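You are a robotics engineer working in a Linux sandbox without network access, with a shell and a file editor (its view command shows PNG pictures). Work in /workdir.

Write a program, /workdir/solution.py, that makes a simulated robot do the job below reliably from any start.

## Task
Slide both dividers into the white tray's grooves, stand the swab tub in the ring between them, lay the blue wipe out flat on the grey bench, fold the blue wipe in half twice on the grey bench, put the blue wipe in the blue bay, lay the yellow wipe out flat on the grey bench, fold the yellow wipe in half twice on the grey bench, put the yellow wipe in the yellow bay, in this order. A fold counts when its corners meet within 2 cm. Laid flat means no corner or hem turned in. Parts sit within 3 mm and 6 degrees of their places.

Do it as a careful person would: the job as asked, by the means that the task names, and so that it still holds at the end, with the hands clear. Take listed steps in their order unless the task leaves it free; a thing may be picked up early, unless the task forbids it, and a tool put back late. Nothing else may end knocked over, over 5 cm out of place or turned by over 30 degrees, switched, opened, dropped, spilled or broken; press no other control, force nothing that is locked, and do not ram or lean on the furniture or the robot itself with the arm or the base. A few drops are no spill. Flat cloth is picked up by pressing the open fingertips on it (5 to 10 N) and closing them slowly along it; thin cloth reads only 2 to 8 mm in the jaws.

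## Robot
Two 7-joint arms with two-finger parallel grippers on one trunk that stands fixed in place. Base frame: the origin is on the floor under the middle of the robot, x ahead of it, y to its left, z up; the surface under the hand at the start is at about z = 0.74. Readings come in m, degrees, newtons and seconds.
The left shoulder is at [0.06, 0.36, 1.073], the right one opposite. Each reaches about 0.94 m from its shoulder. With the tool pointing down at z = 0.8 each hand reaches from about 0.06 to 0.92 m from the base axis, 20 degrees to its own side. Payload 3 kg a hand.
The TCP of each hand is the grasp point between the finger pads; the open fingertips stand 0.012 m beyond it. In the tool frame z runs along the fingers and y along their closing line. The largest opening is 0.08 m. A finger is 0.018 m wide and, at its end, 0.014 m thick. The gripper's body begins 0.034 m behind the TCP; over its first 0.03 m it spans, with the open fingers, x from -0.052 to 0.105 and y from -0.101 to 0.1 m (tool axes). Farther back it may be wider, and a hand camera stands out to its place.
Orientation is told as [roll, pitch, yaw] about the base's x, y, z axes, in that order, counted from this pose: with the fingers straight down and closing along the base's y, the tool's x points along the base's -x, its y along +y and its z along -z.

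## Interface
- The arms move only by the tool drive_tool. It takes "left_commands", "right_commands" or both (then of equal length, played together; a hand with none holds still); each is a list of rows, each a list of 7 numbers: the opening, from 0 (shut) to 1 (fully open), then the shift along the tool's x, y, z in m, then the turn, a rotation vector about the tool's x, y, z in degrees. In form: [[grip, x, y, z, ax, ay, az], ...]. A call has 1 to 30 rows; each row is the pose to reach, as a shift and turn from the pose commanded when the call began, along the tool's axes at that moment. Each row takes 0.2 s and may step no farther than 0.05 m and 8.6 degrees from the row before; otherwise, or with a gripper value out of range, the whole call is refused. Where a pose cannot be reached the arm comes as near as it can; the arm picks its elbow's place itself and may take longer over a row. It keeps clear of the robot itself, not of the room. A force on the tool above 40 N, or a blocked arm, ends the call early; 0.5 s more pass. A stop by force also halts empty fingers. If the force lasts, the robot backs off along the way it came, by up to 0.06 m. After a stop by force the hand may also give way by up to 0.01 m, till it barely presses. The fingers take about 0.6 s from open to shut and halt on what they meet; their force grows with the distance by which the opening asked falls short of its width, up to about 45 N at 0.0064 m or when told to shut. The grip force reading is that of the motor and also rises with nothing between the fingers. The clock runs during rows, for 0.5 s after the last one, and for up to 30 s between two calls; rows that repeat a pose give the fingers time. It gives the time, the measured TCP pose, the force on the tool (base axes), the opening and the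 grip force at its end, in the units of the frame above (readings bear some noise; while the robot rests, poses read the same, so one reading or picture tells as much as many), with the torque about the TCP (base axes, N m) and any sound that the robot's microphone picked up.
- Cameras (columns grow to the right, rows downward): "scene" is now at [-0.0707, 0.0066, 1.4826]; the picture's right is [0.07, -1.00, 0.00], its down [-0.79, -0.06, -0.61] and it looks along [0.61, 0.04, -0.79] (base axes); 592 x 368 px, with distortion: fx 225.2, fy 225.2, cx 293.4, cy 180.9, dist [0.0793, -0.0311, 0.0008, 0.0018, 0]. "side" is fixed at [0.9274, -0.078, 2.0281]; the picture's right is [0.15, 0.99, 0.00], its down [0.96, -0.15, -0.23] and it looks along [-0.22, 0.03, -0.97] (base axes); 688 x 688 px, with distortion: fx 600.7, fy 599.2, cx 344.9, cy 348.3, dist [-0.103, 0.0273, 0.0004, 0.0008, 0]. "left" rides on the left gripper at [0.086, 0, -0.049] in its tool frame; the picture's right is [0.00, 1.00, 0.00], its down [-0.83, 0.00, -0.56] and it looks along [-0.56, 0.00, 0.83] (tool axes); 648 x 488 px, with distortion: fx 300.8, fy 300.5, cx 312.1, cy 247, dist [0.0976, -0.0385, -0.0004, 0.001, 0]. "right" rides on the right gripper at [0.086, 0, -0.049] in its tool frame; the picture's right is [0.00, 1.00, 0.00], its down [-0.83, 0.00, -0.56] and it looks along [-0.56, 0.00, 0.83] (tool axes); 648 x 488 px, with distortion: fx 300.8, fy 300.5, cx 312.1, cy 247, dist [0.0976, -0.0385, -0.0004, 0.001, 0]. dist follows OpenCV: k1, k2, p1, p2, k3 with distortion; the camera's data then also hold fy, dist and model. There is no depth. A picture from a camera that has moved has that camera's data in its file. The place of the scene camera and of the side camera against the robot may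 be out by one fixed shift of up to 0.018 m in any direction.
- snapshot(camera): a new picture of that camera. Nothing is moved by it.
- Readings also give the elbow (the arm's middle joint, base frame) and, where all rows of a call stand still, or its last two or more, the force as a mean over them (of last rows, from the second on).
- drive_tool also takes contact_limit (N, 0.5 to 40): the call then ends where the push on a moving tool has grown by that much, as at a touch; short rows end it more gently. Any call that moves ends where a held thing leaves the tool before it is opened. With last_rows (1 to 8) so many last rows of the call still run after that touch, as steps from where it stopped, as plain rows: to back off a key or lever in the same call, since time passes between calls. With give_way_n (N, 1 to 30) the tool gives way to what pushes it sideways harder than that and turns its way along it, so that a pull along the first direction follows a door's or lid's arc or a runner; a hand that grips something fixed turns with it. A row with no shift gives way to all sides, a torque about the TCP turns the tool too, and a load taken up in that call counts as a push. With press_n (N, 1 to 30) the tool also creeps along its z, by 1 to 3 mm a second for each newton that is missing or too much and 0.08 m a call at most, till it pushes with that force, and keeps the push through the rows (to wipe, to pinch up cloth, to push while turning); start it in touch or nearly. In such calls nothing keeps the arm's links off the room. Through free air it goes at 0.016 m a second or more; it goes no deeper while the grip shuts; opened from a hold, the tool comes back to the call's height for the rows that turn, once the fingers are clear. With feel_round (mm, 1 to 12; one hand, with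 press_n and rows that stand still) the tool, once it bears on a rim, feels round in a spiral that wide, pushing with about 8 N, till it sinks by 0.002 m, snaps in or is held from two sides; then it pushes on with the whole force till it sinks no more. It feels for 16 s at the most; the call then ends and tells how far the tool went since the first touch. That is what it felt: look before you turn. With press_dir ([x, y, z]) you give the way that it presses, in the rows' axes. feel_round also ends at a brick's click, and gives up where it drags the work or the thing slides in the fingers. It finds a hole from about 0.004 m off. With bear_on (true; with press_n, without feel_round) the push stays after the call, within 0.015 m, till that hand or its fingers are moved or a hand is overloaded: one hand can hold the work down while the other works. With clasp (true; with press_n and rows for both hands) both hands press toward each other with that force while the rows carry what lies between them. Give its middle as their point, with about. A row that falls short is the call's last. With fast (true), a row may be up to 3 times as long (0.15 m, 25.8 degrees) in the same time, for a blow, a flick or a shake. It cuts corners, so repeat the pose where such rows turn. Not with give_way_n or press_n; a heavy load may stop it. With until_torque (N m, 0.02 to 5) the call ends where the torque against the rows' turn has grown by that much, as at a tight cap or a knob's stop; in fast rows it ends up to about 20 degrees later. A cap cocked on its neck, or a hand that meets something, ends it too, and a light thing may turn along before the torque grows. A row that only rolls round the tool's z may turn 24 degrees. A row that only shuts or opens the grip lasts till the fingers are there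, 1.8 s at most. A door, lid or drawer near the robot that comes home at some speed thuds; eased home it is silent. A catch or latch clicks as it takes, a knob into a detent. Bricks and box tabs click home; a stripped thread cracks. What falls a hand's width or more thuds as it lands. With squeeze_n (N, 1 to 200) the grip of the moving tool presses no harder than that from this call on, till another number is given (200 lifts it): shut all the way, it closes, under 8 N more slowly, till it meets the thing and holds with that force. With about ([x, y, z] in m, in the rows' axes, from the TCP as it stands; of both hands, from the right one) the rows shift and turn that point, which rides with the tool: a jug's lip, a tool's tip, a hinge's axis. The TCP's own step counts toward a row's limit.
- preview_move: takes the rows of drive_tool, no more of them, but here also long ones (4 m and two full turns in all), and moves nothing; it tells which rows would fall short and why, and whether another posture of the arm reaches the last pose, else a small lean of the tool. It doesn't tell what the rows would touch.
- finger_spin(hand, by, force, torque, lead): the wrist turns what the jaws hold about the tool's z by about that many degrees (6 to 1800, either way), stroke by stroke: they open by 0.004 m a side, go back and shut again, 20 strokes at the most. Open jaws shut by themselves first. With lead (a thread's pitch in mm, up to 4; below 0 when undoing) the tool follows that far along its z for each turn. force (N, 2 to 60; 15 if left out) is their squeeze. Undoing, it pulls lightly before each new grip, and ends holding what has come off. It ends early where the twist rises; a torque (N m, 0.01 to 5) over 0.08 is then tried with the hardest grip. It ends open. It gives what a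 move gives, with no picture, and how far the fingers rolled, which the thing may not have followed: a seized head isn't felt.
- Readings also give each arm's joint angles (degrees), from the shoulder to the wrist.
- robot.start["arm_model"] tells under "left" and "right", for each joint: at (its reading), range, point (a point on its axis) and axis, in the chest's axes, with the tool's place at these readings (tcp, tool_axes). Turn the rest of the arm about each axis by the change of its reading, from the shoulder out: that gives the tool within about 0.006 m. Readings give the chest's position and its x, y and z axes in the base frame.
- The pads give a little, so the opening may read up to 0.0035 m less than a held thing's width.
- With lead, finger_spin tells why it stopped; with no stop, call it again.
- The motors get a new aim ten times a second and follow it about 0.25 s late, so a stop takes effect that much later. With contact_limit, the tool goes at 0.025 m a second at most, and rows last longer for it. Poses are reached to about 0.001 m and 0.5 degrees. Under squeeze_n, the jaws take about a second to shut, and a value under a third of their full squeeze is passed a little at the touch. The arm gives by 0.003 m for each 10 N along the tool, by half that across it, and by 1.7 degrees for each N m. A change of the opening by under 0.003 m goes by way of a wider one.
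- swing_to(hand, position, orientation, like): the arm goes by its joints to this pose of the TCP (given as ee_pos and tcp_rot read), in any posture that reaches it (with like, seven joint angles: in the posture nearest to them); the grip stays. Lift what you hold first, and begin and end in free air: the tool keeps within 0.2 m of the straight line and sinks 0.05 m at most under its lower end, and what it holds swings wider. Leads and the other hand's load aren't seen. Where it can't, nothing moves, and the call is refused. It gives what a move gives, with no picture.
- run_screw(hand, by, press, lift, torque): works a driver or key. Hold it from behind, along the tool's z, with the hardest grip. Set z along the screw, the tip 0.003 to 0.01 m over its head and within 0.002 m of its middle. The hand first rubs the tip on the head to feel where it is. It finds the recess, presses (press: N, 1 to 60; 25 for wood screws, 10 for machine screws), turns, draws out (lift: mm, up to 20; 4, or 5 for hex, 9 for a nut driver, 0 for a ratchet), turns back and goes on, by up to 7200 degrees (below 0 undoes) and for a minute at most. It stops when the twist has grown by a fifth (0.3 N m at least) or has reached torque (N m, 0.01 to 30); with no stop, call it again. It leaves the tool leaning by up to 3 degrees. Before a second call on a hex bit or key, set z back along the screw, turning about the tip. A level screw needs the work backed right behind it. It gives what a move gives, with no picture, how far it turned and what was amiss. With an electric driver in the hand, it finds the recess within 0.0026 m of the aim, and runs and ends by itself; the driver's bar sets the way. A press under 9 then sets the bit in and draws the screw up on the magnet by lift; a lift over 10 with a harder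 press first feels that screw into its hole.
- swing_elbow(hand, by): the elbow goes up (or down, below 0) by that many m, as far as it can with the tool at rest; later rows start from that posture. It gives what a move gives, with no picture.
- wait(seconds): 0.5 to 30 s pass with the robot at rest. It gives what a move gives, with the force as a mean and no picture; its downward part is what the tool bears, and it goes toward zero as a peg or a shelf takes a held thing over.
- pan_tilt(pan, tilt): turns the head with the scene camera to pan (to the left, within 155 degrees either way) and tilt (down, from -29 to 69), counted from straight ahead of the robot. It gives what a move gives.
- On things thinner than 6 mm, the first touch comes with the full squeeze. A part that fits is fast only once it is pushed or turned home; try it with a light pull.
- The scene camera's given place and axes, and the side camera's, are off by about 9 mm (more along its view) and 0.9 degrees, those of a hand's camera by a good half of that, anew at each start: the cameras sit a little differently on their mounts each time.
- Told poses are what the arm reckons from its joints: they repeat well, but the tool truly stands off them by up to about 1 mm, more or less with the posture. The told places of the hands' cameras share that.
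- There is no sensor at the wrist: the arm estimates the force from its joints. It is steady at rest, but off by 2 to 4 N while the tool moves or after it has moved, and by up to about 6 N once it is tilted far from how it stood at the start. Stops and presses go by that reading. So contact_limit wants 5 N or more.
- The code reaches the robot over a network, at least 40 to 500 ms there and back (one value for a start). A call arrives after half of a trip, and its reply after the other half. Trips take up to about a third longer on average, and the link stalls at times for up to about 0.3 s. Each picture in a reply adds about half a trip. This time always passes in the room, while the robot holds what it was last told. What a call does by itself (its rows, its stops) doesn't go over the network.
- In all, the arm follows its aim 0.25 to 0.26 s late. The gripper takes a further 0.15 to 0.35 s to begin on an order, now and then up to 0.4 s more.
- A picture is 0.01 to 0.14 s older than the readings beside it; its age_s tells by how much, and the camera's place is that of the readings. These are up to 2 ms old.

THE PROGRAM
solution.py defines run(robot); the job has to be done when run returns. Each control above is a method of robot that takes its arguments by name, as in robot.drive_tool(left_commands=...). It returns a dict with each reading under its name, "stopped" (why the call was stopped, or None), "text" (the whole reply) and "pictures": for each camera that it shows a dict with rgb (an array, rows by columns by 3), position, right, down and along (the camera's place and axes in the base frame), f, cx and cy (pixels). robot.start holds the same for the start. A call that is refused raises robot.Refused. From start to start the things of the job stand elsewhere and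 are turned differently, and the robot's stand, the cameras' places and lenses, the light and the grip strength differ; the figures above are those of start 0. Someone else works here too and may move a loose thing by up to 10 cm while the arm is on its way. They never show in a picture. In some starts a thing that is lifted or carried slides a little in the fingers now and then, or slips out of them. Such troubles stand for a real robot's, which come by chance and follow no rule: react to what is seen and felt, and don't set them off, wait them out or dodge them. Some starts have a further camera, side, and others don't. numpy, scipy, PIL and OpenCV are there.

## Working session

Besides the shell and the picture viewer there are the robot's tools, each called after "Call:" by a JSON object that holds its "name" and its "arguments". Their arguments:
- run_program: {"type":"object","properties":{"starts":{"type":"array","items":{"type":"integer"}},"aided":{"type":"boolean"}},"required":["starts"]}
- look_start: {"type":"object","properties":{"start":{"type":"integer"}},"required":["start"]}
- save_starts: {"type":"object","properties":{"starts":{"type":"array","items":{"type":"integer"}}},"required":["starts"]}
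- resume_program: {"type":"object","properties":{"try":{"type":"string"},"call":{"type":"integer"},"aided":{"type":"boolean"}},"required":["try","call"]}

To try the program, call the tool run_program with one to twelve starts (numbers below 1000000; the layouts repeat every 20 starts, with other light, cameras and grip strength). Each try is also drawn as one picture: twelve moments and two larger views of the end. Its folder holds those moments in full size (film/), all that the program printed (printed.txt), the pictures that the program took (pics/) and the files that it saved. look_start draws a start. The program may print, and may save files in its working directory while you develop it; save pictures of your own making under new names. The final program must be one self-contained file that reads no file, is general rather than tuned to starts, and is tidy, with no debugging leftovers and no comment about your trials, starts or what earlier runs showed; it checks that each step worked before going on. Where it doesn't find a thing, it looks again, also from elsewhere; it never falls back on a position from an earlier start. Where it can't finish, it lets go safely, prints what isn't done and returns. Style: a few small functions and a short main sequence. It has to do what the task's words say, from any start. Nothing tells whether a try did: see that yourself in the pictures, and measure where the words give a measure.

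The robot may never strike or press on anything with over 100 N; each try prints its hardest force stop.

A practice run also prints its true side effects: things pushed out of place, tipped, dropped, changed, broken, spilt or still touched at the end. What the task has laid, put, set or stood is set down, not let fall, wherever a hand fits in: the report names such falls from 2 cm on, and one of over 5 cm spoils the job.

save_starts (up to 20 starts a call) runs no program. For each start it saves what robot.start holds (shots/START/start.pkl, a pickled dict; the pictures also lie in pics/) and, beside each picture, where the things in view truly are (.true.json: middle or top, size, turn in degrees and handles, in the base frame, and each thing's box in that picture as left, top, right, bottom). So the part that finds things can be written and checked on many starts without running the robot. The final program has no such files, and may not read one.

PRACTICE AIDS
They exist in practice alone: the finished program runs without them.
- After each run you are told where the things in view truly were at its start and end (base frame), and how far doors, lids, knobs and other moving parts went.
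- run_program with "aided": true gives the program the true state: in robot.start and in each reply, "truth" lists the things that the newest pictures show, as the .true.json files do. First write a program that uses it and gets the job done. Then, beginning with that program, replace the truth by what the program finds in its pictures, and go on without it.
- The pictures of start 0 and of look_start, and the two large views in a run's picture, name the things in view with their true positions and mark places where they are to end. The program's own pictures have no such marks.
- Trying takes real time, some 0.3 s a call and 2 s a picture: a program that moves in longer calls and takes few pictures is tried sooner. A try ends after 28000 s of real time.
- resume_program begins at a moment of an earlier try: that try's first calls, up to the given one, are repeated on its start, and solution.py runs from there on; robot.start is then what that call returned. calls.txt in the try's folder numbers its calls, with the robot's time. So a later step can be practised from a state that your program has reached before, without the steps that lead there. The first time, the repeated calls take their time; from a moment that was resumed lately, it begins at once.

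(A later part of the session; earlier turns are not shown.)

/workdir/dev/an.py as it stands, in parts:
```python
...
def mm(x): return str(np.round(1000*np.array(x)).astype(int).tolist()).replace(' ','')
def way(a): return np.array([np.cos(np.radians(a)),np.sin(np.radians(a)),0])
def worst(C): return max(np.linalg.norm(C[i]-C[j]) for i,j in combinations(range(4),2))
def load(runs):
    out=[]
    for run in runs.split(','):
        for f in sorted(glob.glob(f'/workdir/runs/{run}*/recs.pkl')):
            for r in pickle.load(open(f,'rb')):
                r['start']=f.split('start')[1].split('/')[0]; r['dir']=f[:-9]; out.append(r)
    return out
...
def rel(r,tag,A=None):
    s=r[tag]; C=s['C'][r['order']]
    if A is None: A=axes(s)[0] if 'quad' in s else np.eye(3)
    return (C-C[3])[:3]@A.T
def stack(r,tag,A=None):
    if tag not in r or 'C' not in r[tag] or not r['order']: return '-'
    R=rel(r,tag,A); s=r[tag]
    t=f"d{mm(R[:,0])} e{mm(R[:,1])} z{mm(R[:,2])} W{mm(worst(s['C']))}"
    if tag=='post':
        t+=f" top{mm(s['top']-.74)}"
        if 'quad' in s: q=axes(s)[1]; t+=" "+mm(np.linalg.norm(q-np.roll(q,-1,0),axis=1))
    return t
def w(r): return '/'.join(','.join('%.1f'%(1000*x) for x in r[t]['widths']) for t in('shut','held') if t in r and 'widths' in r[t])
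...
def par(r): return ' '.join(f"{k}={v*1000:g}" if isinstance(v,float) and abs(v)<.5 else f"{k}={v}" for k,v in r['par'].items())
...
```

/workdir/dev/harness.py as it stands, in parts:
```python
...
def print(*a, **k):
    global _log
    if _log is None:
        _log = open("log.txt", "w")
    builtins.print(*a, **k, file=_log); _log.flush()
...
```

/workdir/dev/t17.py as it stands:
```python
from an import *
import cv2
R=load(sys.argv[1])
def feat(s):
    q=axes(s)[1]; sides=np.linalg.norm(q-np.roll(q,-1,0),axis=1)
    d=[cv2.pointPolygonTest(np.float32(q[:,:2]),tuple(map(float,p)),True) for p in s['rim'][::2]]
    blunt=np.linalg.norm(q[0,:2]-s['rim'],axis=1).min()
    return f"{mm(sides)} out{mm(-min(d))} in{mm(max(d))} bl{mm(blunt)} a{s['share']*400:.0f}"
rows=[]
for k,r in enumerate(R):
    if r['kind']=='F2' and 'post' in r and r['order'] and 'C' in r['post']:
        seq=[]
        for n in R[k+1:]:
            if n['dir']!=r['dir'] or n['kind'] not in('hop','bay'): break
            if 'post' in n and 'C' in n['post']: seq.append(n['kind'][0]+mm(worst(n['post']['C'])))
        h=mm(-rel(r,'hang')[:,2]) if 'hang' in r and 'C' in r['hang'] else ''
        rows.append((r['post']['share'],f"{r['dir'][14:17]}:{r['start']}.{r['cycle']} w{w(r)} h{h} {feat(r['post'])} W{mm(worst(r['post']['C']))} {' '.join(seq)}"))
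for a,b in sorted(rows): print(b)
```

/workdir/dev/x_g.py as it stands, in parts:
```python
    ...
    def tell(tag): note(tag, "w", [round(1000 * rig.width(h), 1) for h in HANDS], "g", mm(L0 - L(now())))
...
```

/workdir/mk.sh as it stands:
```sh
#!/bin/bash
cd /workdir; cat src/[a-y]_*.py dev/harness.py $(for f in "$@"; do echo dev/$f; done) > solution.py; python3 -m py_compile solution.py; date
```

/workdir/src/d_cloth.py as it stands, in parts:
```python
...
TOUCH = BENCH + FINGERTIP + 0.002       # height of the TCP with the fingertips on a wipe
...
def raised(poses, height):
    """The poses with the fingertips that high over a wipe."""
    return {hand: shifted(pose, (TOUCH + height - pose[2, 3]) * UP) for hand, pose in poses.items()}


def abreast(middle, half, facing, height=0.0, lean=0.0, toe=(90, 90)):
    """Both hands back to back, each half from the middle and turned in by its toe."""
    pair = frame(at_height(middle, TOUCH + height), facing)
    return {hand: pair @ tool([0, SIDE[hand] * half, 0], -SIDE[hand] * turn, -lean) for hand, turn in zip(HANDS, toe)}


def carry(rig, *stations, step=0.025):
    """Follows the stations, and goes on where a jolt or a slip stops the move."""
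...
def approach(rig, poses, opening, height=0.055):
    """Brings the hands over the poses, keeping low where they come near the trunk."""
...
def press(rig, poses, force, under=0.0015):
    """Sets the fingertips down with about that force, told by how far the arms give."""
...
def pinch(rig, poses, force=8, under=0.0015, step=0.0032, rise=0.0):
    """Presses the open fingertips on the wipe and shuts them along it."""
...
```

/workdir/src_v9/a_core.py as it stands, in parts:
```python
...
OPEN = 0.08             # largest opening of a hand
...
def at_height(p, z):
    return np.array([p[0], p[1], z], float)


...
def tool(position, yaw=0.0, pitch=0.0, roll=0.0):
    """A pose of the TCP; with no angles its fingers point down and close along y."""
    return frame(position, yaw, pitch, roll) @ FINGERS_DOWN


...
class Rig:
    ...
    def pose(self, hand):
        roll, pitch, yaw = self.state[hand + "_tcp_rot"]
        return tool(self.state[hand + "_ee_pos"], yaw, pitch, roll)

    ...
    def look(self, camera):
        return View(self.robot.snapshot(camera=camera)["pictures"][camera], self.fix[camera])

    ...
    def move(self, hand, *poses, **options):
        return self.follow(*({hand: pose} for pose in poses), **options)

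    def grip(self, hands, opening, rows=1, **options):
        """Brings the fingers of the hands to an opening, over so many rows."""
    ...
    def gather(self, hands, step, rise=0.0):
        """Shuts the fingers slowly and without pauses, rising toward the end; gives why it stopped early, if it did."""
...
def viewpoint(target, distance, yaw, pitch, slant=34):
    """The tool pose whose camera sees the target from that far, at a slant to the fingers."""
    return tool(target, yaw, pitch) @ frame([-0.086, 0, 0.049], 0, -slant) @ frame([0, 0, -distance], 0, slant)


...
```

```bash
cd /workdir/dev; python3 - <<'EOF'
from an import *
for run in ('048','051','060'):
    R=load(run)
    r=[x for x in R if x['kind'] in('P','hang')][0]
    print(run,{k:(list(v.keys()) if isinstance(v,dict) else v) for k,v in r.items()})
EOF
cat x_v.py x_g.py
```

```text
048 {'kind': 'hang', 'par': ['how', 'L', 'depth', 'op'], 't': 51.3, 'colour': 'blue', 'cycle': 0, 'pre': ['hem', 'quad', 'rim', 'share', 'C', 'top', 'open', 'n', 'poses'], 'order': None, 'pairs': None, 'shut': ['widths', 'C', 'top', 'open', 'n', 'poses'], 'held': ['widths', 'C', 'top', 'open', 'n', 'poses'], 'post': ['quad', 'rim', 'share', 'C', 'top', 'open', 'n', 'poses'], 'start': '101', 'dir': '/workdir/runs/048_start101'}
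051 {'kind': 'P', 'par': ['op', 'force', 'inset', 'shut'], 't': 180.5, 'colour': 'blue', 'cycle': 0, 'n': 0, 'at': 0, 'pre': ['C', 'mid', 'facing'], 'shut': ['widths'], 'held': ['widths', 'C', 'top', 'open', 'n', 'poses'], 'order': [0, 1, 2, 3], 'pairs': [(0, 3), (1, 2)], 'start': '175', 'dir': '/workdir/runs/051_start175'}
060 {'kind': 'P', 'par': ['op', 'force', 'lean', 'style'], 't': 140.8, 'colour': 'blue', 'cycle': 0, 'n': 0, 'at': 0, 'pre': ['C', 'mid', 'facing'], 'shut': ['widths', 't'], 'far': ['C', 'top', 'open', 'n', 'poses'], 'order': [1, 2, 3, 0], 'pairs': [(1, 0), (2, 3)], 'near': ['C', 'top', 'open', 'n', 'poses'], 'start': '176', 'dir': '/workdir/runs/060_start176'}

COL, ORDER = "blue", [3, 0, 1, 2]
def variant(rig, mid, facing, tell):
    edge = mid + 0.061 * way(facing + 90)
    approach(rig, {"left": tool(edge + 0.14 * way(facing + 90), facing - 90)}, OPEN, 0.1)
    rig.move("left", viewpoint(at_height(edge, 0.75), 0.19, facing - 90, -42, 34))
    poses = {"right": tool(at_height(edge - 0.03 * way(facing + 90), TOUCH), facing + 90, -9)}
    approach(rig, poses, 0.03)
    press(rig, poses, 8)
    for a, b in ((30, 20), (20, 0)):
        script(rig, {"right": [(0, a / 1000, 0), (1, b / 1000, 0)]}, (a - b) // 3)
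        rig.look("left"); tell(b)
    rig.opening["right"] = 0.01
    carry(rig, raised(poses, 0.004))
    rig.opening["right"] = 0.04
    carry(rig, raised(poses, 0.012))
    press(rig, poses, 8)
    rig.look("left"); tell("again")
    for a, b in ((40, 27), (27, 14), (14, 0)):
        script(rig, {"right": [(0, a / 1000, 0), (1, b / 1000, 0)]}, (a - b) // 3)
        rig.look("left"); tell(b)
    return poses

def script(rig, plan, rows):
    """plan: hand -> list of (fraction, width, rise)"""
    cmd = {}
    for hand, pts in plan.items():
        f, wd, z = np.transpose(pts)
        cmd[hand + "_commands"] = [row(np.interp(k / rows, f, wd), rig.pose(hand), shifted(rig.pose(hand), [0, 0.0002 * (k % 2), np.interp(k / rows, f, z)])) for k in range(1, rows + 1)]
        rig.opening[hand] = wd[-1]
    rig.state = rig.robot.drive_tool(**cmd)
def now():
    return np.array(true(V["colour"] + " wipe")[0]["own_corners"])
def experiment(rig):
    V["colour"] = COL
    C = now(); far = C[:, 0].argsort(); facing = heading(C[far[2:]].sum(0) - C[far[:2]].sum(0))
    ends = [sorted(far[:2], key=lambda i: -C[i, 2]), sorted(far[2:], key=lambda i: C[i, 2])]
    o = ORDER or ends[0] + ends[1]
    mid = C.mean(0) - 0.061 * way(facing + 90); sign = np.array([-1, -1, 1, 1])
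    L = lambda C: ((C[o] - mid) @ way(facing)) * sign
    L0 = L(C); note("L0", mm(L0))
    def tell(tag): note(tag, "w", [round(1000 * rig.width(h), 1) for h in HANDS], "g", mm(L0 - L(now())))
    poses = variant(rig, mid, facing, tell)
    tell("shut")
    carry(rig, raised(poses, 0.04), step=0.012)
    back = way(180)
    trail(rig, poses, back, (0.02, 0.135, 0))
    C = now(); hand = list(poses)[0]
    note("hang", mm(rig.place(hand)[2] - 0.012 - C[o, 2]), "y", mm(C[o, 1] - rig.place(hand)[1]), "x", mm(C[o, 0] - rig.place(hand)[0]))
    for h in HANDS + ("scene",): rig.look(h)
```

```bash
cd /workdir/runs; for r in 055* 056* 057* 058*; do echo "=== $r"; sed -n '/^def pick/,$p' $r/solution.py | sed -n '6,$p' | sed -n '/^def variant/,/^def script/p' | head -30; cat $r/printed.txt; ls $r/pics/*left.png | tr '\n' ' '; done; cat ../dev/x_p2.py | head -40
```

```text
=== 055_start181
def variant(rig, mid, facing, tell):
    approach(rig, {"left": ASIDE["left"]}, OPEN, 0.1)
    poses = {"right": tool(at_height(mid, TOUCH), facing + 90)}
    approach(rig, poses, 0.06)
    pinch(rig, poses, 8, rise=0.004)
    return poses
L0 [119,126,119,126]
shut w [79.9, 2.9] g [19,10,21,24]
hang [100,128,102,102] y [57,59,54,58] x [-13,-10,-6,7]
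real 54 elbows [0.3539, -0.3009]
055_start181/pics/136_left.png === 056_start181
def variant(rig, mid, facing, tell):
    edge = mid + 0.061 * way(facing + 90)
    approach(rig, {"left": tool(edge + 0.14 * way(facing + 90), facing - 90)}, OPEN, 0.1)
    rig.move("left", viewpoint(at_height(edge, 0.75), 0.19, facing - 90, -42, 34))
    poses = {"right": tool(at_height(edge - 0.03 * way(facing + 90), TOUCH), facing + 90, -9)}
    approach(rig, poses, 0.06)
    press(rig, poses, 8)
    rig.look("left")
    for a, b in ((60, 52), (52, 44), (44, 34), (34, 24), (24, 14), (14, 0)):
        script(rig, {"right": [(0, a / 1000, 0), (1, b / 1000, 0)]}, 2 if a > 50 else 3)
        rig.look("left"); tell(b)
    return poses
L0 [119,126,119,126]
52 w [79.9, 50.0] g [4,4,2,3]
44 w [79.9, 41.8] g [9,8,8,8]
34 w [79.9, 37.1] g [18,16,14,15]
24 w [79.9, 22.3] g [20,19,18,19]
14 w [79.9, 13.0] g [28,18,24,25]
0 w [79.9, 3.2] g [32,19,28,30]
shut w [79.9, 3.2] g [32,19,28,30]
hang [94,122,98,94] y [38,45,35,45] x [-11,-3,-1,7]
real 105 elbows [0.3271, -0.3008]
056_start181/pics/131_left.png 056_start181/pics/133_left.png 056_start181/pics/136_left.png 056_start181/pics/139_left.png 056_start181/pics/143_left.png 056_start181/pics/146_left.png 056_start181/pics/149_left.png 056_start181/pics/156_left.png === 057_start181
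def variant(rig, mid, facing, tell):
    edge = mid + 0.061 * way(facing + 90)
    approach(rig, {"left": tool(edge + 0.14 * way(facing + 90), facing - 90)}, OPEN, 0.1)
    rig.move("left", viewpoint(at_height(edge, 0.75), 0.19, facing - 90, -42, 34))
    poses = {"right": tool(at_height(edge - 0.03 * way(facing + 90), TOUCH), facing + 90, -9)}
    approach(rig, poses, 0.03)
    press(rig, poses, 8)
    for a, b in ((30, 20), (20, 0)):
        script(rig, {"right": [(0, a / 1000, 0), (1, b / 1000, 0)]}, (a - b) // 3)
        rig.look("left"); tell(b)
    rig.opening["right"] = 0.01
    carry(rig, raised(poses, 0.004))
    rig.opening["right"] = 0.04
    carry(rig, raised(poses, 0.012))
    press(rig, poses, 8)
    rig.look("left"); tell("again")
    for a, b in ((40, 27), (27, 14), (14, 0)):
        script(rig, {"right": [(0, a / 1000, 0), (1, b / 1000, 0)]}, (a - b) // 3)
        rig.look("left"); tell(b)
    return poses
L0 [119,126,119,126]
20 w [79.9, 18.7] g [7,7,6,7]
0 w [79.9, 2.5] g [17,11,14,15]
again w [79.9, 40.0] g [8,1,10,11]
27 w [79.9, 30.2] g [16,9,16,18]
14 w [79.9, 12.6] g [25,18,25,26]
0 w [79.9, 3.6] g [29,22,29,30]
shut w [79.9, 3.6] g [29,22,29,30]
hang [95,112,89,88] y [36,38,45,55] x [-13,-7,-10,8]
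real 111 elbows [0.3271, -0.3008]
057_start181/pics/132_left.png 057_start181/pics/135_left.png 057_start181/pics/143_left.png 057_start181/pics/146_left.png 057_start181/pics/150_left.png 057_start181/pics/153_left.png 057_start181/pics/159_left.png === 058_start181
pre [243,243,243,242,349,337] 0.747
pulled [247,248,246,247,350,349] 0.745
[-1.3 -1.5  3.9] [0.3 0.6 4.9]
pre [246,247,246,246,350,347] 0.746
pulled [246,247,245,246,332,363] 0.751
[-3.1 -1.4  6.8] [0.8 0.6 3.6]
after [237,241,244,241,332,349] 0.751
folded [247,9,245,9,238,253] 0.759
[[306,-92,741],[342,152,741],[338,144,743],[310,-99,746]]
real 105 elbows [0.315, -0.363]
058_start181/pics/082_left.png 058_start181/pics/106_left.png 058_start181/pics/108_left.png 
def experiment(rig):
    V["limit"] = 1500
    both_calibrated(rig)
    for V["cycle"], colour in enumerate(("blue", "yellow")):
        V["colour"] = colour; ev("CYCLE")
        shape = lay_flat(rig, colour, np.array(true(colour + " wipe")[0]["centre"]))
        for _ in range(3):
            done = fold(rig, colour, shape, **FIRST_FOLD)
            shape = survey(rig, colour); rec("post", shape)
            if done: break
        shape = turn_lengthwise(rig, colour, shape)
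        for n, at in enumerate([0, 0.06125, -0.06125] * 3 if shape else []):
            if time.time() - T0 > 1450: return
            p = begin("P", op=pick(0.026, 0.034, 0.042, 0.058, 0.063), force=pick(4, 9, 18), inset=pick(0.004, 0.017), shut=pick(0.0, 0.0035))
            C = np.array(true(colour + " wipe")[0]["own_corners"])
            far = C[:, 0].argsort(); facing = heading(C[far[2:]].sum(0) - C[far[:2]].sum(0))
            edge = C.mean(0) + at * way(facing)
            pair_up(C, C.mean(0), facing + 180, 2)
            half = (0.109 - p["inset"]) / 2
            poses = abreast(edge - (p["inset"] + half) * way(facing + 90), half, facing, lean=9)
            RECS[-1].update(n=n, at=at, pre=dict(C=C, mid=edge, facing=facing + 180))
            approach(rig, poses, p["op"], 0.04)
            press(rig, poses, p["force"])
            rows = int(p["op"] / 0.0032)
            rig.state = rig.robot.drive_tool(**{hand + "_commands": [row(w, np.eye(4), frame([0.0002 * (k % 2), 0, 0])) for k, w in enumerate(np.linspace(p["op"], p["shut"], rows + 1))][1:] for hand in HANDS})
            rig.opening.update(dict.fromkeys(HANDS, p["shut"]))
            rig.grip(HANDS, p["shut"])
            RECS[-1]["shut"] = dict(widths=np.array(list(map(rig.width, poses))))
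            carry(rig, raised(poses, 0.03), step=0.012)
            rec("held", widths=np.array(list(map(rig.width, poses))))
            carry(rig, raised(poses, -0.001), step=0.012)
            rig.grip(HANDS, OPEN, 6)
            lift_off(rig, poses, 0.03)
            for shift in (0,):
                rig.grip(HANDS, 0.04); carry(rig, raised(poses, -0.001), step=0.012); rig.grip(HANDS, OPEN, 3); lift_off(rig, poses, 0.03)
        carry(rig, abreast(WORK, 0.1, 0, 0.06, 9))
        if colour == "blue":
            shape = survey(rig, colour)
            drag(rig, shape.middle, -20, OPEN, ((0.42, 0.25), 0), ((0.5, 0.48), 0))
```

```bash
cd /workdir; python3 - <<'EOF'
import cv2,glob,numpy as np
fs=sorted(glob.glob('runs/056_start181/pics/*left.png'))[:8]
ims=[cv2.resize(cv2.imread(f)[150:320,160:470],None,fx=2,fy=2,interpolation=cv2.INTER_CUBIC) for f in fs]
cv2.imwrite('v/a.png',np.vstack([np.hstack(ims[i:i+2]) for i in range(0,8,2)]))
EOF
```

```text
(no output)
```

View /workdir/v/a.png

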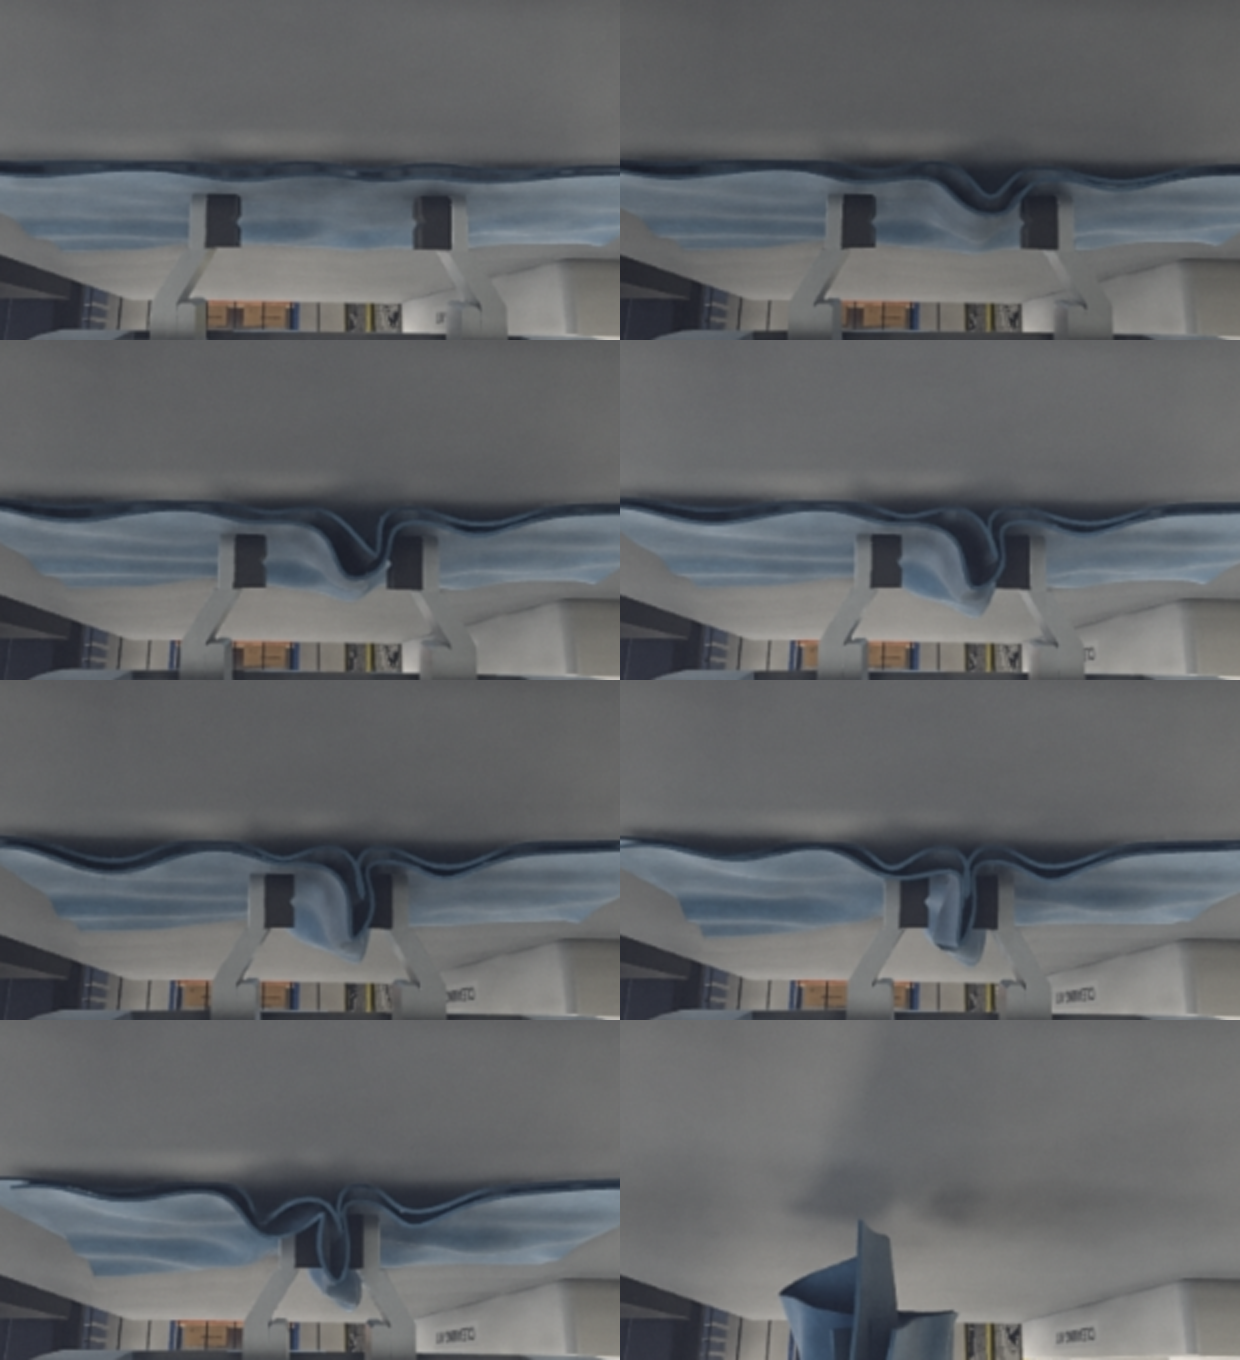

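```bash
cd /workdir/dev; python3 - <<'EOF'
from an import *
import collections
for run in '034 037 042 045 047 049 052 053 054'.split():
    G=collections.defaultdict(list)
    for r in load(run):
        if r['kind']=='F2' and 'post' in r and r['order'] and 'C' in r['post']:
            R=rel(r,'post'); G[par(r)].append(f"{mm(R[:,0])}{mm(worst(r['post']['C']))}")
    if len(G)>8:
        H=collections.defaultdict(list)
        for k,v in G.items(): H[' '.join(x for x in k.split() if x[:2]=='op')]+=v
        G=H
    for k,v in sorted(G.items()): print(run,k,':',' '.join(v))
EOF
grep -n "FOLD = \|def fold(" ../runs/04[579]_start1[0-9][0-9]/solution.py | awk -F/ '{print $3,$4}' | sort -u -k1.1,1.3 ; python3 t17.py 051 2>/dev/null | head -20
```

```text
034 op=66 force=10 end=16 : [0,15,8]22 [14,18,12]18
034 op=66 force=10 end=30 : [17,18,17]18 [4,16,10]17
034 op=66 force=6 end=16 : [17,18,15]19 [17,19,15]19 [17,18,17]18
034 op=66 force=6 end=30 : [14,16,23]25 [9,15,7]22
034 op=74 force=10 end=30 : [-3,-4,8]19
034 op=74 force=6 end=16 : [-3,13,9]18 [0,12,11]19 [27,38,31]39
034 op=74 force=6 end=30 : [24,26,23]26 [8,9,8]10
037 op=66 tilt=45 squeeze=16 : [7,13,10]13 [8,14,4]14 [72,70,87]88 [8,13,8]22 [17,16,13]21 [-4,14,5]21 [80,74,88]90 [7,17,2]25 [-1,13,7]17 [10,9,21]22
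037 op=66 tilt=45 squeeze=200 : [8,13,6]13 [10,12,3]12 [9,11,5]12
037 op=66 tilt=60 squeeze=16 : [29,23,36]36 [-5,11,5]17 [10,18,5]19
037 op=66 tilt=60 squeeze=200 : [12,8,27]29 [-6,8,6]24 [-4,13,4]19
042 op=64 turn=-90 end=tilt : [-2,13,3]17 [0,14,1]21
042 op=64 turn=-90 end=up : [1,16,14]20 [12,1,29]51 [9,25,7]33 [16,23,24]26
042 op=64 turn=90 end=tilt : [-3,25,-8]38 [11,11,8]13
042 op=64 turn=90 end=up : [14,16,9]17 [14,16,17]20
042 op=68 turn=-90 end=tilt : [8,28,1]34 [12,15,17]23 [14,27,3]35
042 op=68 turn=-90 end=up : [23,27,27]27 [24,23,23]27 [-1,7,2]9 [15,16,17]27 [27,19,17]42
042 op=68 turn=90 end=tilt : [-9,6,4]31 [-1,15,0]20
042 op=68 turn=90 end=up : [7,8,7]9 [20,29,1]33 [-3,8,1]21 [-3,11,8]18
045 op=64 off=-2 : [9,14,17]21 [-10,7,3]19
045 op=64 off=0 : [7,11,11]13 [1,5,16]19 [7,7,22]24 [0,4,17]21 [3,5,3]7 [6,6,21]25 [0,20,0]24
045 op=67 off=-2 : [3,4,1]11 [-15,1,2]18 [-12,4,5]21 [6,8,6]10
045 op=67 off=0 : [15,16,17]29 [-7,6,3]14 [23,11,32]52 [5,9,7]11 [4,8,5]9 [-10,7,16]34 [0,-2,1]10 [-2,10,4]39 [15,19,20]22
047 op=64 off=0 : [2,13,1]17 [6,9,7]11 [24,33,19]45 [12,14,19]21 [4,7,7]8 [4,5,27]35 [12,4,21]26 [-2,17,-1]28 [6,9,16]20 [-5,-2,14]29 [3,9,4]10 [5,1,15]20
047 op=67 off=0 : [14,18,19]21 [17,9,19]27 [3,0,20]23 [-15,5,1]22 [241,241,-4]245 [13,17,18]20 [8,11,15]18 [14,11,11]22 [16,19,18]23
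047 op=67 off=1.5 : [33,32,39]44 [6,19,6]22 [0,16,13]23 [-12,6,-7]21 [14,25,1]34 [15,18,17]26 [12,16,17]20
049  : [13,6,21]24 [5,10,7]12 [14,17,18]21 [13,17,19]20 [2,2,18]27 [2,1,3]5 [6,6,15]20 [-1,1,16]19 [12,14,18]21 [1,-1,8]9 [2,23,-1]32 [0,3,3]8 [13,15,16]18 [0,4,2]7 [15,17,20]24 [-7,5,3]14 [4,3,3]7 [-5,8,5]16 [14,19,20]22 [-6,6,4]14 [1,4,5]5 [1,22,1]28 [8,19,19]25 [13,16,17]21 [1,5,2]7 [14,8,19]32
052 end=iron op=37 : [-1,33,30]72 [3,36,39]63 [10,16,11]20
052 end=iron op=43 : [7,6,7]14 [0,40,34]81 [32,31,29]49 [13,9,6]21 [2,36,37]72 [14,11,10]17 [9,6,4]14
052 end=iron op=60 : [14,14,17]19 [11,11,7]13
052 end=tilt op=37 : [-1,6,6]13
052 end=tilt op=43 : [10,50,5]91 [3,45,47]88 [6,37,38]65
052 end=tilt op=60 : [-1,9,14]21 [2,-4,4]8 [-3,23,0]34 [0,11,2]16
053 end=iron rise=10 op=64 : [9,26,1]29 [5,5,6]10 [13,21,14]23 [11,19,19]21 [10,1,9]14 [16,25,2]30 [4,6,6]11 [25,21,25]28
053 end=iron rise=4 op=64 : [1,1,17]27 [10,9,16]18 [15,13,16]19 [12,24,1]27 [18,13,12]20 [11,19,16]25 [7,17,-1]20 [9,6,20]25 [16,14,11]17 [16,12,15]17 [12,35,7]35 [5,5,5]6
053 end=iron rise=7 op=64 : [12,26,4]29 [23,25,3]30 [6,4,9]12
054 end=tilt rise=5 op=71 : [-9,-7,12]28 [6,16,2]17 [-12,1,3]22 [10,12,17]19 [1,15,-2]23 [4,4,10]14 [3,3,3]10 [3,5,6]12 [8,24,2]26 [0,4,7]16 [11,12,17]18 [8,11,14]17
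054 end=tilt rise=5 op=77 : [-4,-8,9]21 [-3,2,5]24
054 end=tilt rise=8 op=71 : [3,2,1]16
054 end=tilt rise=8 op=77 : [0,8,15]18 [2,6,4]13 [5,6,21]22 [1,11,12]19 [12,29,1]29 [6,3,13]18 [-1,13,13]17 [-14,-13,14]31
```

```bash
cd /workdir/dev; python3 - <<'EOF'
from an import *
sign=np.array([1,1,-1,-1])
def g(r,t):
    s=r['pre']; d=way(s['facing']); o=r['order']
    L0=((s['C'][o]-s['mid'])@d)*sign; L1=((r[t]['C'][o]-s['mid'])@d)*sign
    return f"off{mm([(L0[0]-L0[3])/2,(L0[1]-L0[2])/2])} g{mm(L0-L1)}"
for r in load('052'):
    if r['kind']=='F2' and 'post' in r and r['order'] and r['par']['op']<0.05:
        print(par(r),w(r),g(r,'shut') if 'C' in r['shut'] else '',stack(r,'post'))
rows=[]
for r in load('051'):
    if r['kind']=='P' and 'held' in r and r['order'] and r['par']['op']<0.04 and r['n']<3:
        rows.append(f"{par(r)} n{r['n']} {w(r)} {g(r,'held')}")
print('\n'.join(sorted(rows)))
EOF
```

```text
end=iron op=43 2.9,2.9 off[0,-3] g[21,20,20,19] d[7,6,7] e[-6,-11,-2] z[11,3,0] W14 top21 [128,116,123,122]
end=iron op=43 2.3,2.7 off[-2,4] g[21,21,15,19] d[0,40,34] e[1,-69,-62] z[2,0,0] W81 top27 [170,178,120,113]
end=iron op=37 2.2,3.2 off[0,-4] g[18,17,8,14] d[-1,33,30] e[8,-56,-41] z[0,2,0] W72 top26 [144,133,121,159]
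end=iron op=43 6.9,2.7 off[5,-3] g[19,17,14,16] d[32,31,29] e[-32,-38,-21] z[3,1,0] W49 top18 [153,122,119,134]
end=iron op=43 2.4,3.0 off[0,-2] g[18,18,19,19] d[13,9,6] e[-6,-5,-1] z[15,3,0] W21 top18 [126,125,120,125]
end=tilt op=43 2.5,3.2 off[-1,4] g[18,15,15,19] d[10,50,5] e[-10,-76,-64] z[3,0,10] W91 top35 [160,166,118,131]
end=tilt op=43 2.0,3.4 off[-1,-1] g[20,19,19,20] d[3,45,47] e[1,-76,-68] z[5,3,0] W88 top29 [177,184,115,117]
end=iron op=37 2.3,3.0 off[1,-6] g[18,17,10,14] d[3,36,39] e[0,-52,-45] z[1,2,0] W63 top31 [140,129,123,161]
end=iron op=43 1.9,3.0 off[0,-2] g[22,21,0,11] d[2,36,37] e[1,-62,-59] z[2,2,0] W72 top30 [148,144,118,146]
end=tilt op=37 2.5,2.9 off[0,-2] g[16,16,14,15] d[-1,6,6] e[3,-7,-4] z[8,4,0] W13 top21 [128,125,121,128]
end=iron op=43 3.7,2.8 off[1,-2] g[15,15,13,13] d[14,11,10] e[-6,-2,0] z[7,3,2] W17 top16 [123,124,124,127]
end=iron op=37 2.9,3.2 off[-1,-4] g[17,16,13,14] d[10,16,11] e[-5,-9,-3] z[16,3,1] W20 top19 [125,124,122,128]
end=tilt op=43 2.3,2.8 off[3,-6] g[18,18,12,12] d[6,37,38] e[-3,-53,-52] z[4,2,0] W65 top35 [139,134,119,151]
end=iron op=43 4.3,2.9 off[-1,-1] g[16,16,14,16] d[9,6,4] e[-9,-11,-1] z[5,3,0] W14 top15 [131,121,120,126]
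op=26 force=18 inset=17 shut=0 n1 1.8,3.2/1.8,3.2 off[64,58] g[16,15,6,14]
op=26 force=18 inset=17 shut=0 n2 1.8,0.0/1.8,0.0 off[-63,-60] g[8,1,0,1]
op=26 force=18 inset=17 shut=3.5 n1 3.6,4.7/2.9,4.7 off[62,60] g[17,16,8,17]
op=26 force=18 inset=17 shut=3.5 n2 2.8,2.8/2.8,2.8 off[-57,-65] g[12,3,1,1]
op=26 force=18 inset=4 shut=0 n0 0.0,3.0/0.0,3.1 off[2,-2] g[10,4,6,12]
op=26 force=18 inset=4 shut=0 n2 0.0,0.0/0.0,0.0 off[-61,-61] g[7,8,5,4]
op=26 force=18 inset=4 shut=3.5 n0 3.9,3.2/4.0,3.3 off[-2,2] g[1,1,6,8]
op=26 force=4 inset=17 shut=0 n0 1.7,4.6/1.7,4.6 off[-2,2] g[16,11,12,23]
op=26 force=4 inset=4 shut=0 n0 2.4,2.8/2.4,2.8 off[1,-1] g[20,20,20,20]
op=26 force=4 inset=4 shut=3.5 n1 3.7,3.9/4.0,4.0 off[59,63] g[8,6,-1,7]
op=26 force=4 inset=4 shut=3.5 n2 2.9,3.8/3.0,4.0 off[-63,-59] g[9,7,0,0]
op=34 force=18 inset=17 shut=0 n2 4.0,3.1/4.0,3.1 off[-60,-63] g[27,27,8,7]
op=34 force=18 inset=4 shut=0 n1 2.5,4.7/2.5,4.5 off[64,59] g[16,16,13,16]
op=34 force=18 inset=4 shut=0 n2 2.1,3.6/2.1,3.6 off[-64,-58] g[21,17,20,20]
op=34 force=18 inset=4 shut=3.5 n1 5.4,4.0/3.2,3.8 off[64,58] g[20,20,13,19]
op=34 force=4 inset=4 shut=0 n1 2.3,5.2/2.3,5.2 off[59,64] g[16,16,7,25]
op=34 force=4 inset=4 shut=0 n2 0.0,4.9/0.0,4.9 off[-65,-57] g[-13,-8,0,0]
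op=34 force=4 inset=4 shut=3.5 n1 4.7,4.9/2.2,4.9 off[64,58] g[18,18,13,17]
op=34 force=9 inset=17 shut=3.5 n1 3.3,4.8/3.0,4.8 off[64,58] g[16,15,7,18]
op=34 force=9 inset=4 shut=0 n0 3.5,2.9/3.2,2.9 off[3,-3] g[21,21,19,19]
op=34 force=9 inset=4 shut=3.5 n0 4.0,5.0/3.6,5.0 off[-3,3] g[16,15,24,24]
```

```bash
cd /workdir; cat > dev/x_v.py <<'EOF'

COL, ORDER = "blue", [3, 0, 1, 2]
def variant(rig, mid, facing, tell):
    e = way(facing + 90)
    edge = mid + 0.061 * e
    approach(rig, {"left": tool(edge + 0.14 * e, facing - 90)}, OPEN, 0.1)
    rig.move("left", viewpoint(at_height(edge, 0.76), 0.19, facing - 90, -42, 34))
    poses = {"right": tool(at_height(mid - 0.046 * e, TOUCH), facing + 90, 0)}
    approach(rig, poses, 0.063)
    pinch(rig, poses, 6, rise=0.004)
    rig.look("left"); tell("pinched")
    for h, lean in ((0.015, 0), (0.015, 15), (0.03, 15), (0.03, 30), (0.06, 30), (0.1, 30)):
        carry(rig, {"right": tool(at_height(mid - 0.046 * e, TOUCH + h), facing + 90, -lean)}, step=0.012)
        rig.look("left"); tell((h, lean))
    return {"right": rig.pose("right")}
EOF
sed -i 's/^    carry(rig, raised(poses, 0.04), step=0.012)$/    if rig.place("right")[2] < TOUCH + 0.04: carry(rig, raised(poses, 0.04), step=0.012)/' dev/x_g.py; ./mk.sh x_g.py x_v.py
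```

```text
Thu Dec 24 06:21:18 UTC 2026
```

Call:
{"name": "resume_program", "arguments": {"try": "054_start181", "call": 96, "aided": true}}

```text
start 181: the program ran to its end; ended at 225 s after 35 calls; force stops 0; side effects: wipe blue is still touched; picture: runs/062_start181/film.png
truly, at the start (base frame, m): red divider middle [0.843, -0.231, 0.774], turned -113.0 degrees; red divider middle [0.883, -0.248, 0.774], turned -113.0 degrees; swab tub middle [0.779, -0.055, 0.785], turned -73.0 degrees; blue wipe middle [0.677, 0.401, 0.758], its own corners [[0.597, 0.415, 0.741], [0.633, 0.354, 0.741], [0.696, 0.306, 0.741], [0.733, 0.494, 0.746]], 33% lying open; grey bench top [0.62, 0.052, 0.74], turned -90.0 degrees; blue bay top [0.64, -0.187, 0.744], turned 180.0 degrees; yellow wipe middle [0.753, 0.086, 0.755], its own corners [[0.783, 0.037, 0.743], [0.818, 0.166, 0.741], [0.717, 0.175, 0.741], [0.715, -0.03, 0.746]], 39% lying open; yellow bay top [0.64, -0.409, 0.744], turned 180.0 degrees; white tray middle [0.64, -0.298, 0.762], turned 180.0 degrees; black slotted rest middle [0.863, -0.239, 0.75], turned -113.0 degrees
truly, at the end (base frame, m): red divider middle [0.843, -0.231, 0.774], turned -113.0 degrees; red divider middle [0.883, -0.248, 0.774], turned -113.0 degrees; swab tub middle [0.779, -0.055, 0.785], turned -73.0 degrees; blue wipe middle [0.378, -0.007, 0.835], its own corners [[0.348, 0.016, 0.757], [0.382, 0.02, 0.768], [0.401, 0.015, 0.766], [0.343, 0.016, 0.77]], 14% lying open; grey bench top [0.62, 0.052, 0.74], turned -90.0 degrees; blue bay top [0.64, -0.187, 0.744], turned 180.0 degrees; yellow wipe middle [0.753, 0.086, 0.755], its own corners [[0.783, 0.037, 0.743], [0.818, 0.166, 0.741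], [0.717, 0.175, 0.741], [0.715, -0.03, 0.746]], 39% lying open; yellow bay top [0.64, -0.409, 0.744], turned 180.0 degrees; white tray middle [0.64, -0.298, 0.762], turned 180.0 degrees
L0 [119,126,119,126]
pinched w [79.9, 3.6] g [4,4,6,8]
(0.015, 0) w [79.9, 3.6] g [4,4,9,10]
(0.015, 15) w [79.9, 3.6] g [4,4,9,10]
(0.03, 15) w [79.9, 3.6] g [9,9,13,14]
(0.03, 30) w [79.9, 3.6] g [15,14,18,19]
(0.06, 30) w [79.9, 3.6] g [39,38,50,52]
(0.1, 30) w [79.9, 3.6] g [76,76,98,94]
shut w [79.9, 3.6] g [76,76,98,94]
hang [106,120,108,110] y [54,54,57,52] x [-39,-33,1,20]
real 94 elbows [0.3271, -0.4039]
```

```bash
cd /workdir; cat > dev/mos.py <<'EOF'
import cv2,glob,numpy as np,sys
fs=sorted(glob.glob(f'/workdir/runs/{sys.argv[1]}*/pics/*{sys.argv[2] if len(sys.argv)>2 else "left"}.png'))
ims=[cv2.imread(f)[60:380][::-1,::-1] for f in fs]
if len(ims)%2: ims.append(ims[0]*0)
cv2.imwrite('/workdir/v/a.png',np.vstack([np.hstack(ims[i:i+2]) for i in range(0,len(ims),2)]))
EOF
python3 dev/mos.py 062
```

```text
(no output)
```

View /workdir/v/a.png

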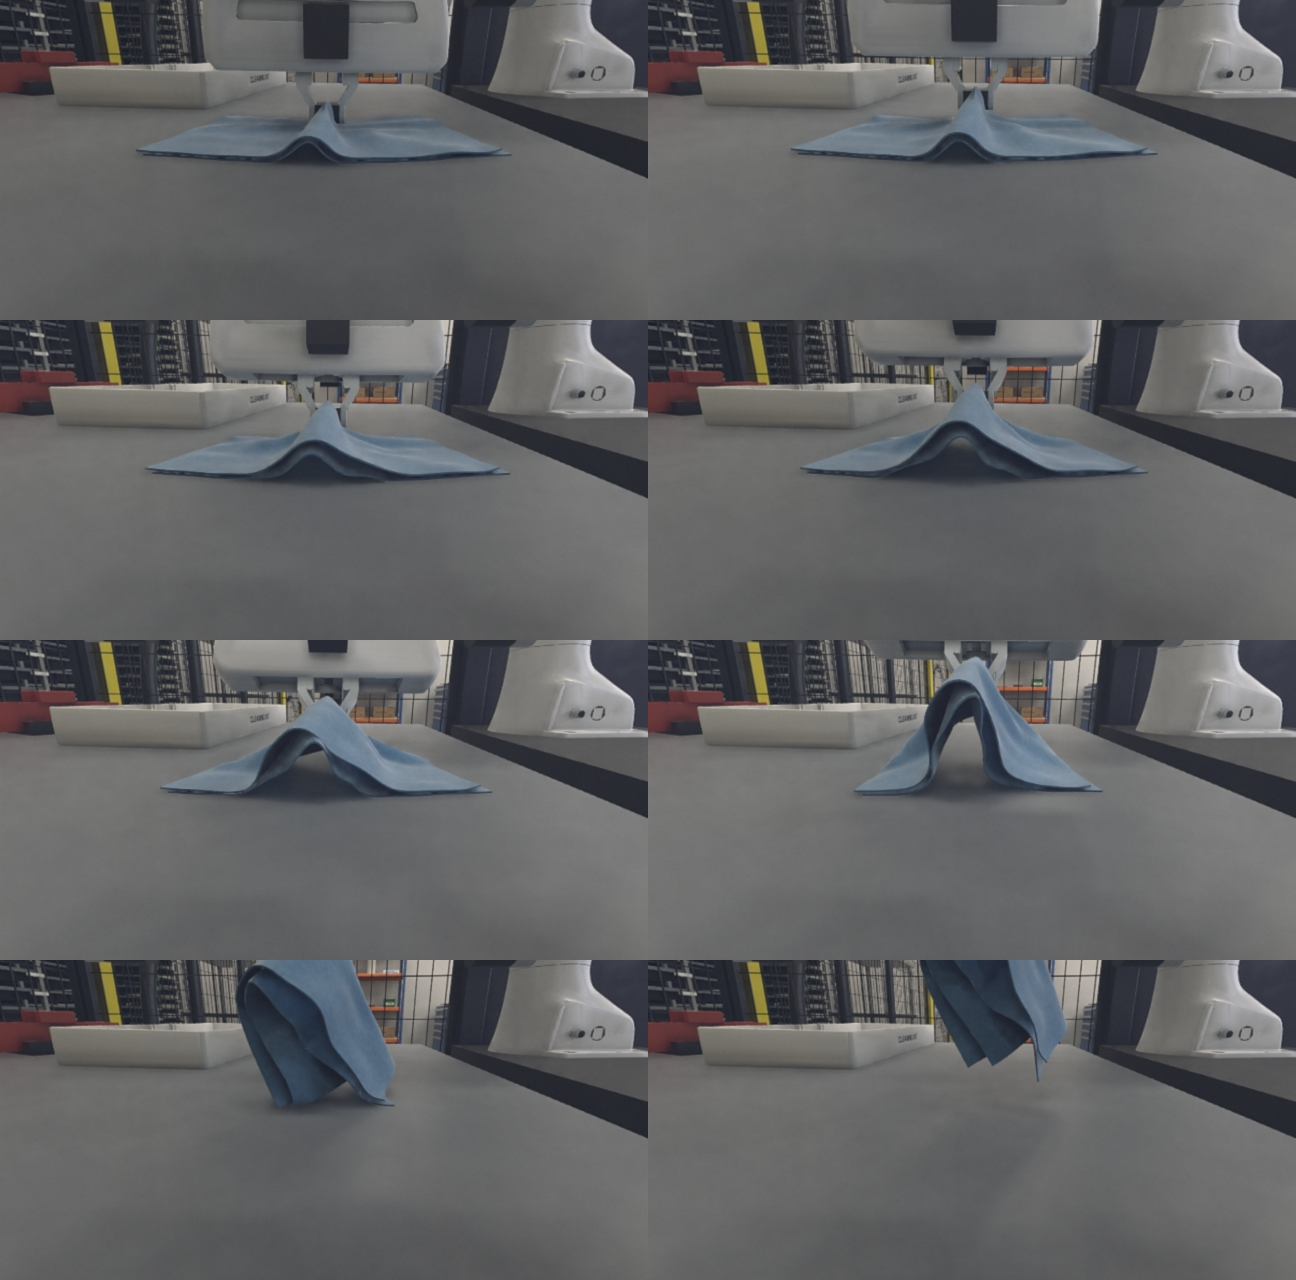

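```bash
cd /workdir; cat > dev/x_v.py <<'EOF'

COL, ORDER = "blue", [3, 0, 1, 2]
def variant(rig, mid, facing, tell):
    poses = abreast(mid, 0.048, facing, lean=5)
    approach(rig, poses, 0.063, 0.075)
    right, left = ({h: poses[h]} for h in ("right", "left"))
    pinch(rig, right, 6, rise=0.004)
    tell("pinched")
    rig.opening["left"] = P["op"]
    carry(rig, {**raised(left, 0.075), "right": abreast(mid, 0.048, facing, P["h"], 5 + P["lean"])["right"]}, step=0.012)
    tell("tent"); rig.look("left")
    if P["z"] is None:
        press(rig, left, 5); rig.look("left"); tell("pressed")
        rig.gather(left, 0.0032, 0.004); rig.grip(left, 0.0)
    else:
        carry(rig, raised(left, P["z"]), step=0.012); rig.look("left")
        rig.gather(left, 0.005); rig.grip(left, 0.0)
    rig.look("left")
    carry(rig, raised(poses, 0.045), step=0.012); rig.look("left")
    return poses
EOF
echo 'P = dict(h=0.02, lean=15, op=0.056, z=None)' > dev/x_par.py; ./mk.sh x_g.py x_v.py x_par.py
```

```text
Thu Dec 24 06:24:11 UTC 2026
```

Call:
{"name": "resume_program", "arguments": {"try": "054_start181", "call": 96, "aided": true}}

```text
start 181: the program ran to its end; ended at 231 s after 27 calls; force stops 0; side effects: wipe blue is still touched; picture: runs/063_start181/film.png
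truly, at the start (base frame, m): red divider middle [0.843, -0.231, 0.774], turned -113.0 degrees; red divider middle [0.883, -0.248, 0.774], turned -113.0 degrees; swab tub middle [0.779, -0.055, 0.785], turned -73.0 degrees; blue wipe middle [0.677, 0.401, 0.758], its own corners [[0.597, 0.415, 0.741], [0.633, 0.354, 0.741], [0.696, 0.306, 0.741], [0.733, 0.494, 0.746]], 33% lying open; grey bench top [0.62, 0.052, 0.74], turned -90.0 degrees; blue bay top [0.64, -0.187, 0.744], turned 180.0 degrees; yellow wipe middle [0.753, 0.086, 0.755], its own corners [[0.783, 0.037, 0.743], [0.818, 0.166, 0.741], [0.717, 0.175, 0.741], [0.715, -0.03, 0.746]], 39% lying open; yellow bay top [0.64, -0.409, 0.744], turned 180.0 degrees; white tray middle [0.64, -0.298, 0.762], turned 180.0 degrees; black slotted rest middle [0.863, -0.239, 0.75], turned -113.0 degrees
truly, at the end (base frame, m): red divider middle [0.843, -0.231, 0.774], turned -113.0 degrees; red divider middle [0.883, -0.248, 0.774], turned -113.0 degrees; swab tub middle [0.779, -0.055, 0.785], turned -73.0 degrees; blue wipe middle [0.376, 0.007, 0.836], its own corners [[0.368, 0.058, 0.763], [0.369, 0.064, 0.789], [0.381, 0.07, 0.788], [0.36, 0.061, 0.786]], 10% lying open; grey bench top [0.62, 0.052, 0.74], turned -90.0 degrees; blue bay top [0.64, -0.187, 0.744], turned 180.0 degrees; yellow wipe middle [0.753, 0.086, 0.755], its own corners [[0.783, 0.037, 0.743], [0.818, 0.166, 0.741], [0.717, 0.175, 0.741], [0.715, -0.03, 0.746]], 39% lying open; yellow bay top [0.64, -0.409, 0.744], turned 180.0 degrees; white tray middle [0.64, -0.298, 0.762], turned 180.0 degrees
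L0 [119,126,119,126]
pinched w [62.6, 4.0] g [2,2,3,4]
tent w [55.8, 4.0] g [4,3,6,7]
pressed w [55.8, 4.0] g [4,3,6,7]
shut w [4.0, 4.0] g [39,35,62,63]
hang [91,114,88,89] y [6,4,10,16] x [-14,-6,-6,6]
real 106 elbows [0.303, -0.3069]
```

```bash
cd /workdir; echo 'P = dict(h=0.04, lean=22, op=0.07, z=0.018)' > dev/x_par.py; ./mk.sh x_g.py x_v.py x_par.py
```

```text
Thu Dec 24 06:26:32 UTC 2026
```

Call:
{"name": "resume_program", "arguments": {"try": "054_start181", "call": 96, "aided": true}}

```text
start 181: the program ran to its end; ended at 238 s after 24 calls; force stops 0; side effects: wipe blue is still touched; picture: runs/064_start181/film.png
truly, at the start (base frame, m): red divider middle [0.843, -0.231, 0.774], turned -113.0 degrees; red divider middle [0.883, -0.248, 0.774], turned -113.0 degrees; swab tub middle [0.779, -0.055, 0.785], turned -73.0 degrees; blue wipe middle [0.677, 0.401, 0.758], its own corners [[0.597, 0.415, 0.741], [0.633, 0.354, 0.741], [0.696, 0.306, 0.741], [0.733, 0.494, 0.746]], 33% lying open; grey bench top [0.62, 0.052, 0.74], turned -90.0 degrees; blue bay top [0.64, -0.187, 0.744], turned 180.0 degrees; yellow wipe middle [0.753, 0.086, 0.755], its own corners [[0.783, 0.037, 0.743], [0.818, 0.166, 0.741], [0.717, 0.175, 0.741], [0.715, -0.03, 0.746]], 39% lying open; yellow bay top [0.64, -0.409, 0.744], turned 180.0 degrees; white tray middle [0.64, -0.298, 0.762], turned 180.0 degrees; black slotted rest middle [0.863, -0.239, 0.75], turned -113.0 degrees
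truly, at the end (base frame, m): red divider middle [0.843, -0.231, 0.774], turned -113.0 degrees; red divider middle [0.883, -0.248, 0.774], turned -113.0 degrees; swab tub middle [0.779, -0.055, 0.785], turned -73.0 degrees; blue wipe middle [0.383, 0.01, 0.84], its own corners [[0.352, 0.049, 0.768], [0.363, 0.047, 0.793], [0.371, 0.057, 0.794], [0.344, 0.044, 0.792]], 10% lying open; grey bench top [0.62, 0.052, 0.74], turned -90.0 degrees; blue bay top [0.64, -0.187, 0.744], turned 180.0 degrees; yellow wipe middle [0.753, 0.086, 0.755], its own corners [[0.783, 0.037, 0.743], [0.818, 0.166, 0.741], [0.717, 0.175, 0.741], [0.715, -0.03, 0.746]], 39% lying open; yellow bay top [0.64, -0.409, 0.744], turned 180.0 degrees; white tray middle [0.64, -0.298, 0.762], turned 180.0 degrees
L0 [119,126,119,126]
pinched w [62.6, 4.3] g [3,3,2,3]
tent w [69.8, 4.0] g [11,8,15,17]
shut w [6.5, 4.0] g [41,36,60,63]
hang [84,108,84,83] y [-12,-7,-9,1] x [-34,-27,-14,-5]
real 133 elbows [0.3031, -0.3582]
```

```bash
cd /workdir; sed -i 's/\[60:380\]/[40:400]/' dev/mos.py; python3 dev/mos.py '06[34]'
```

```text
(no output)
```

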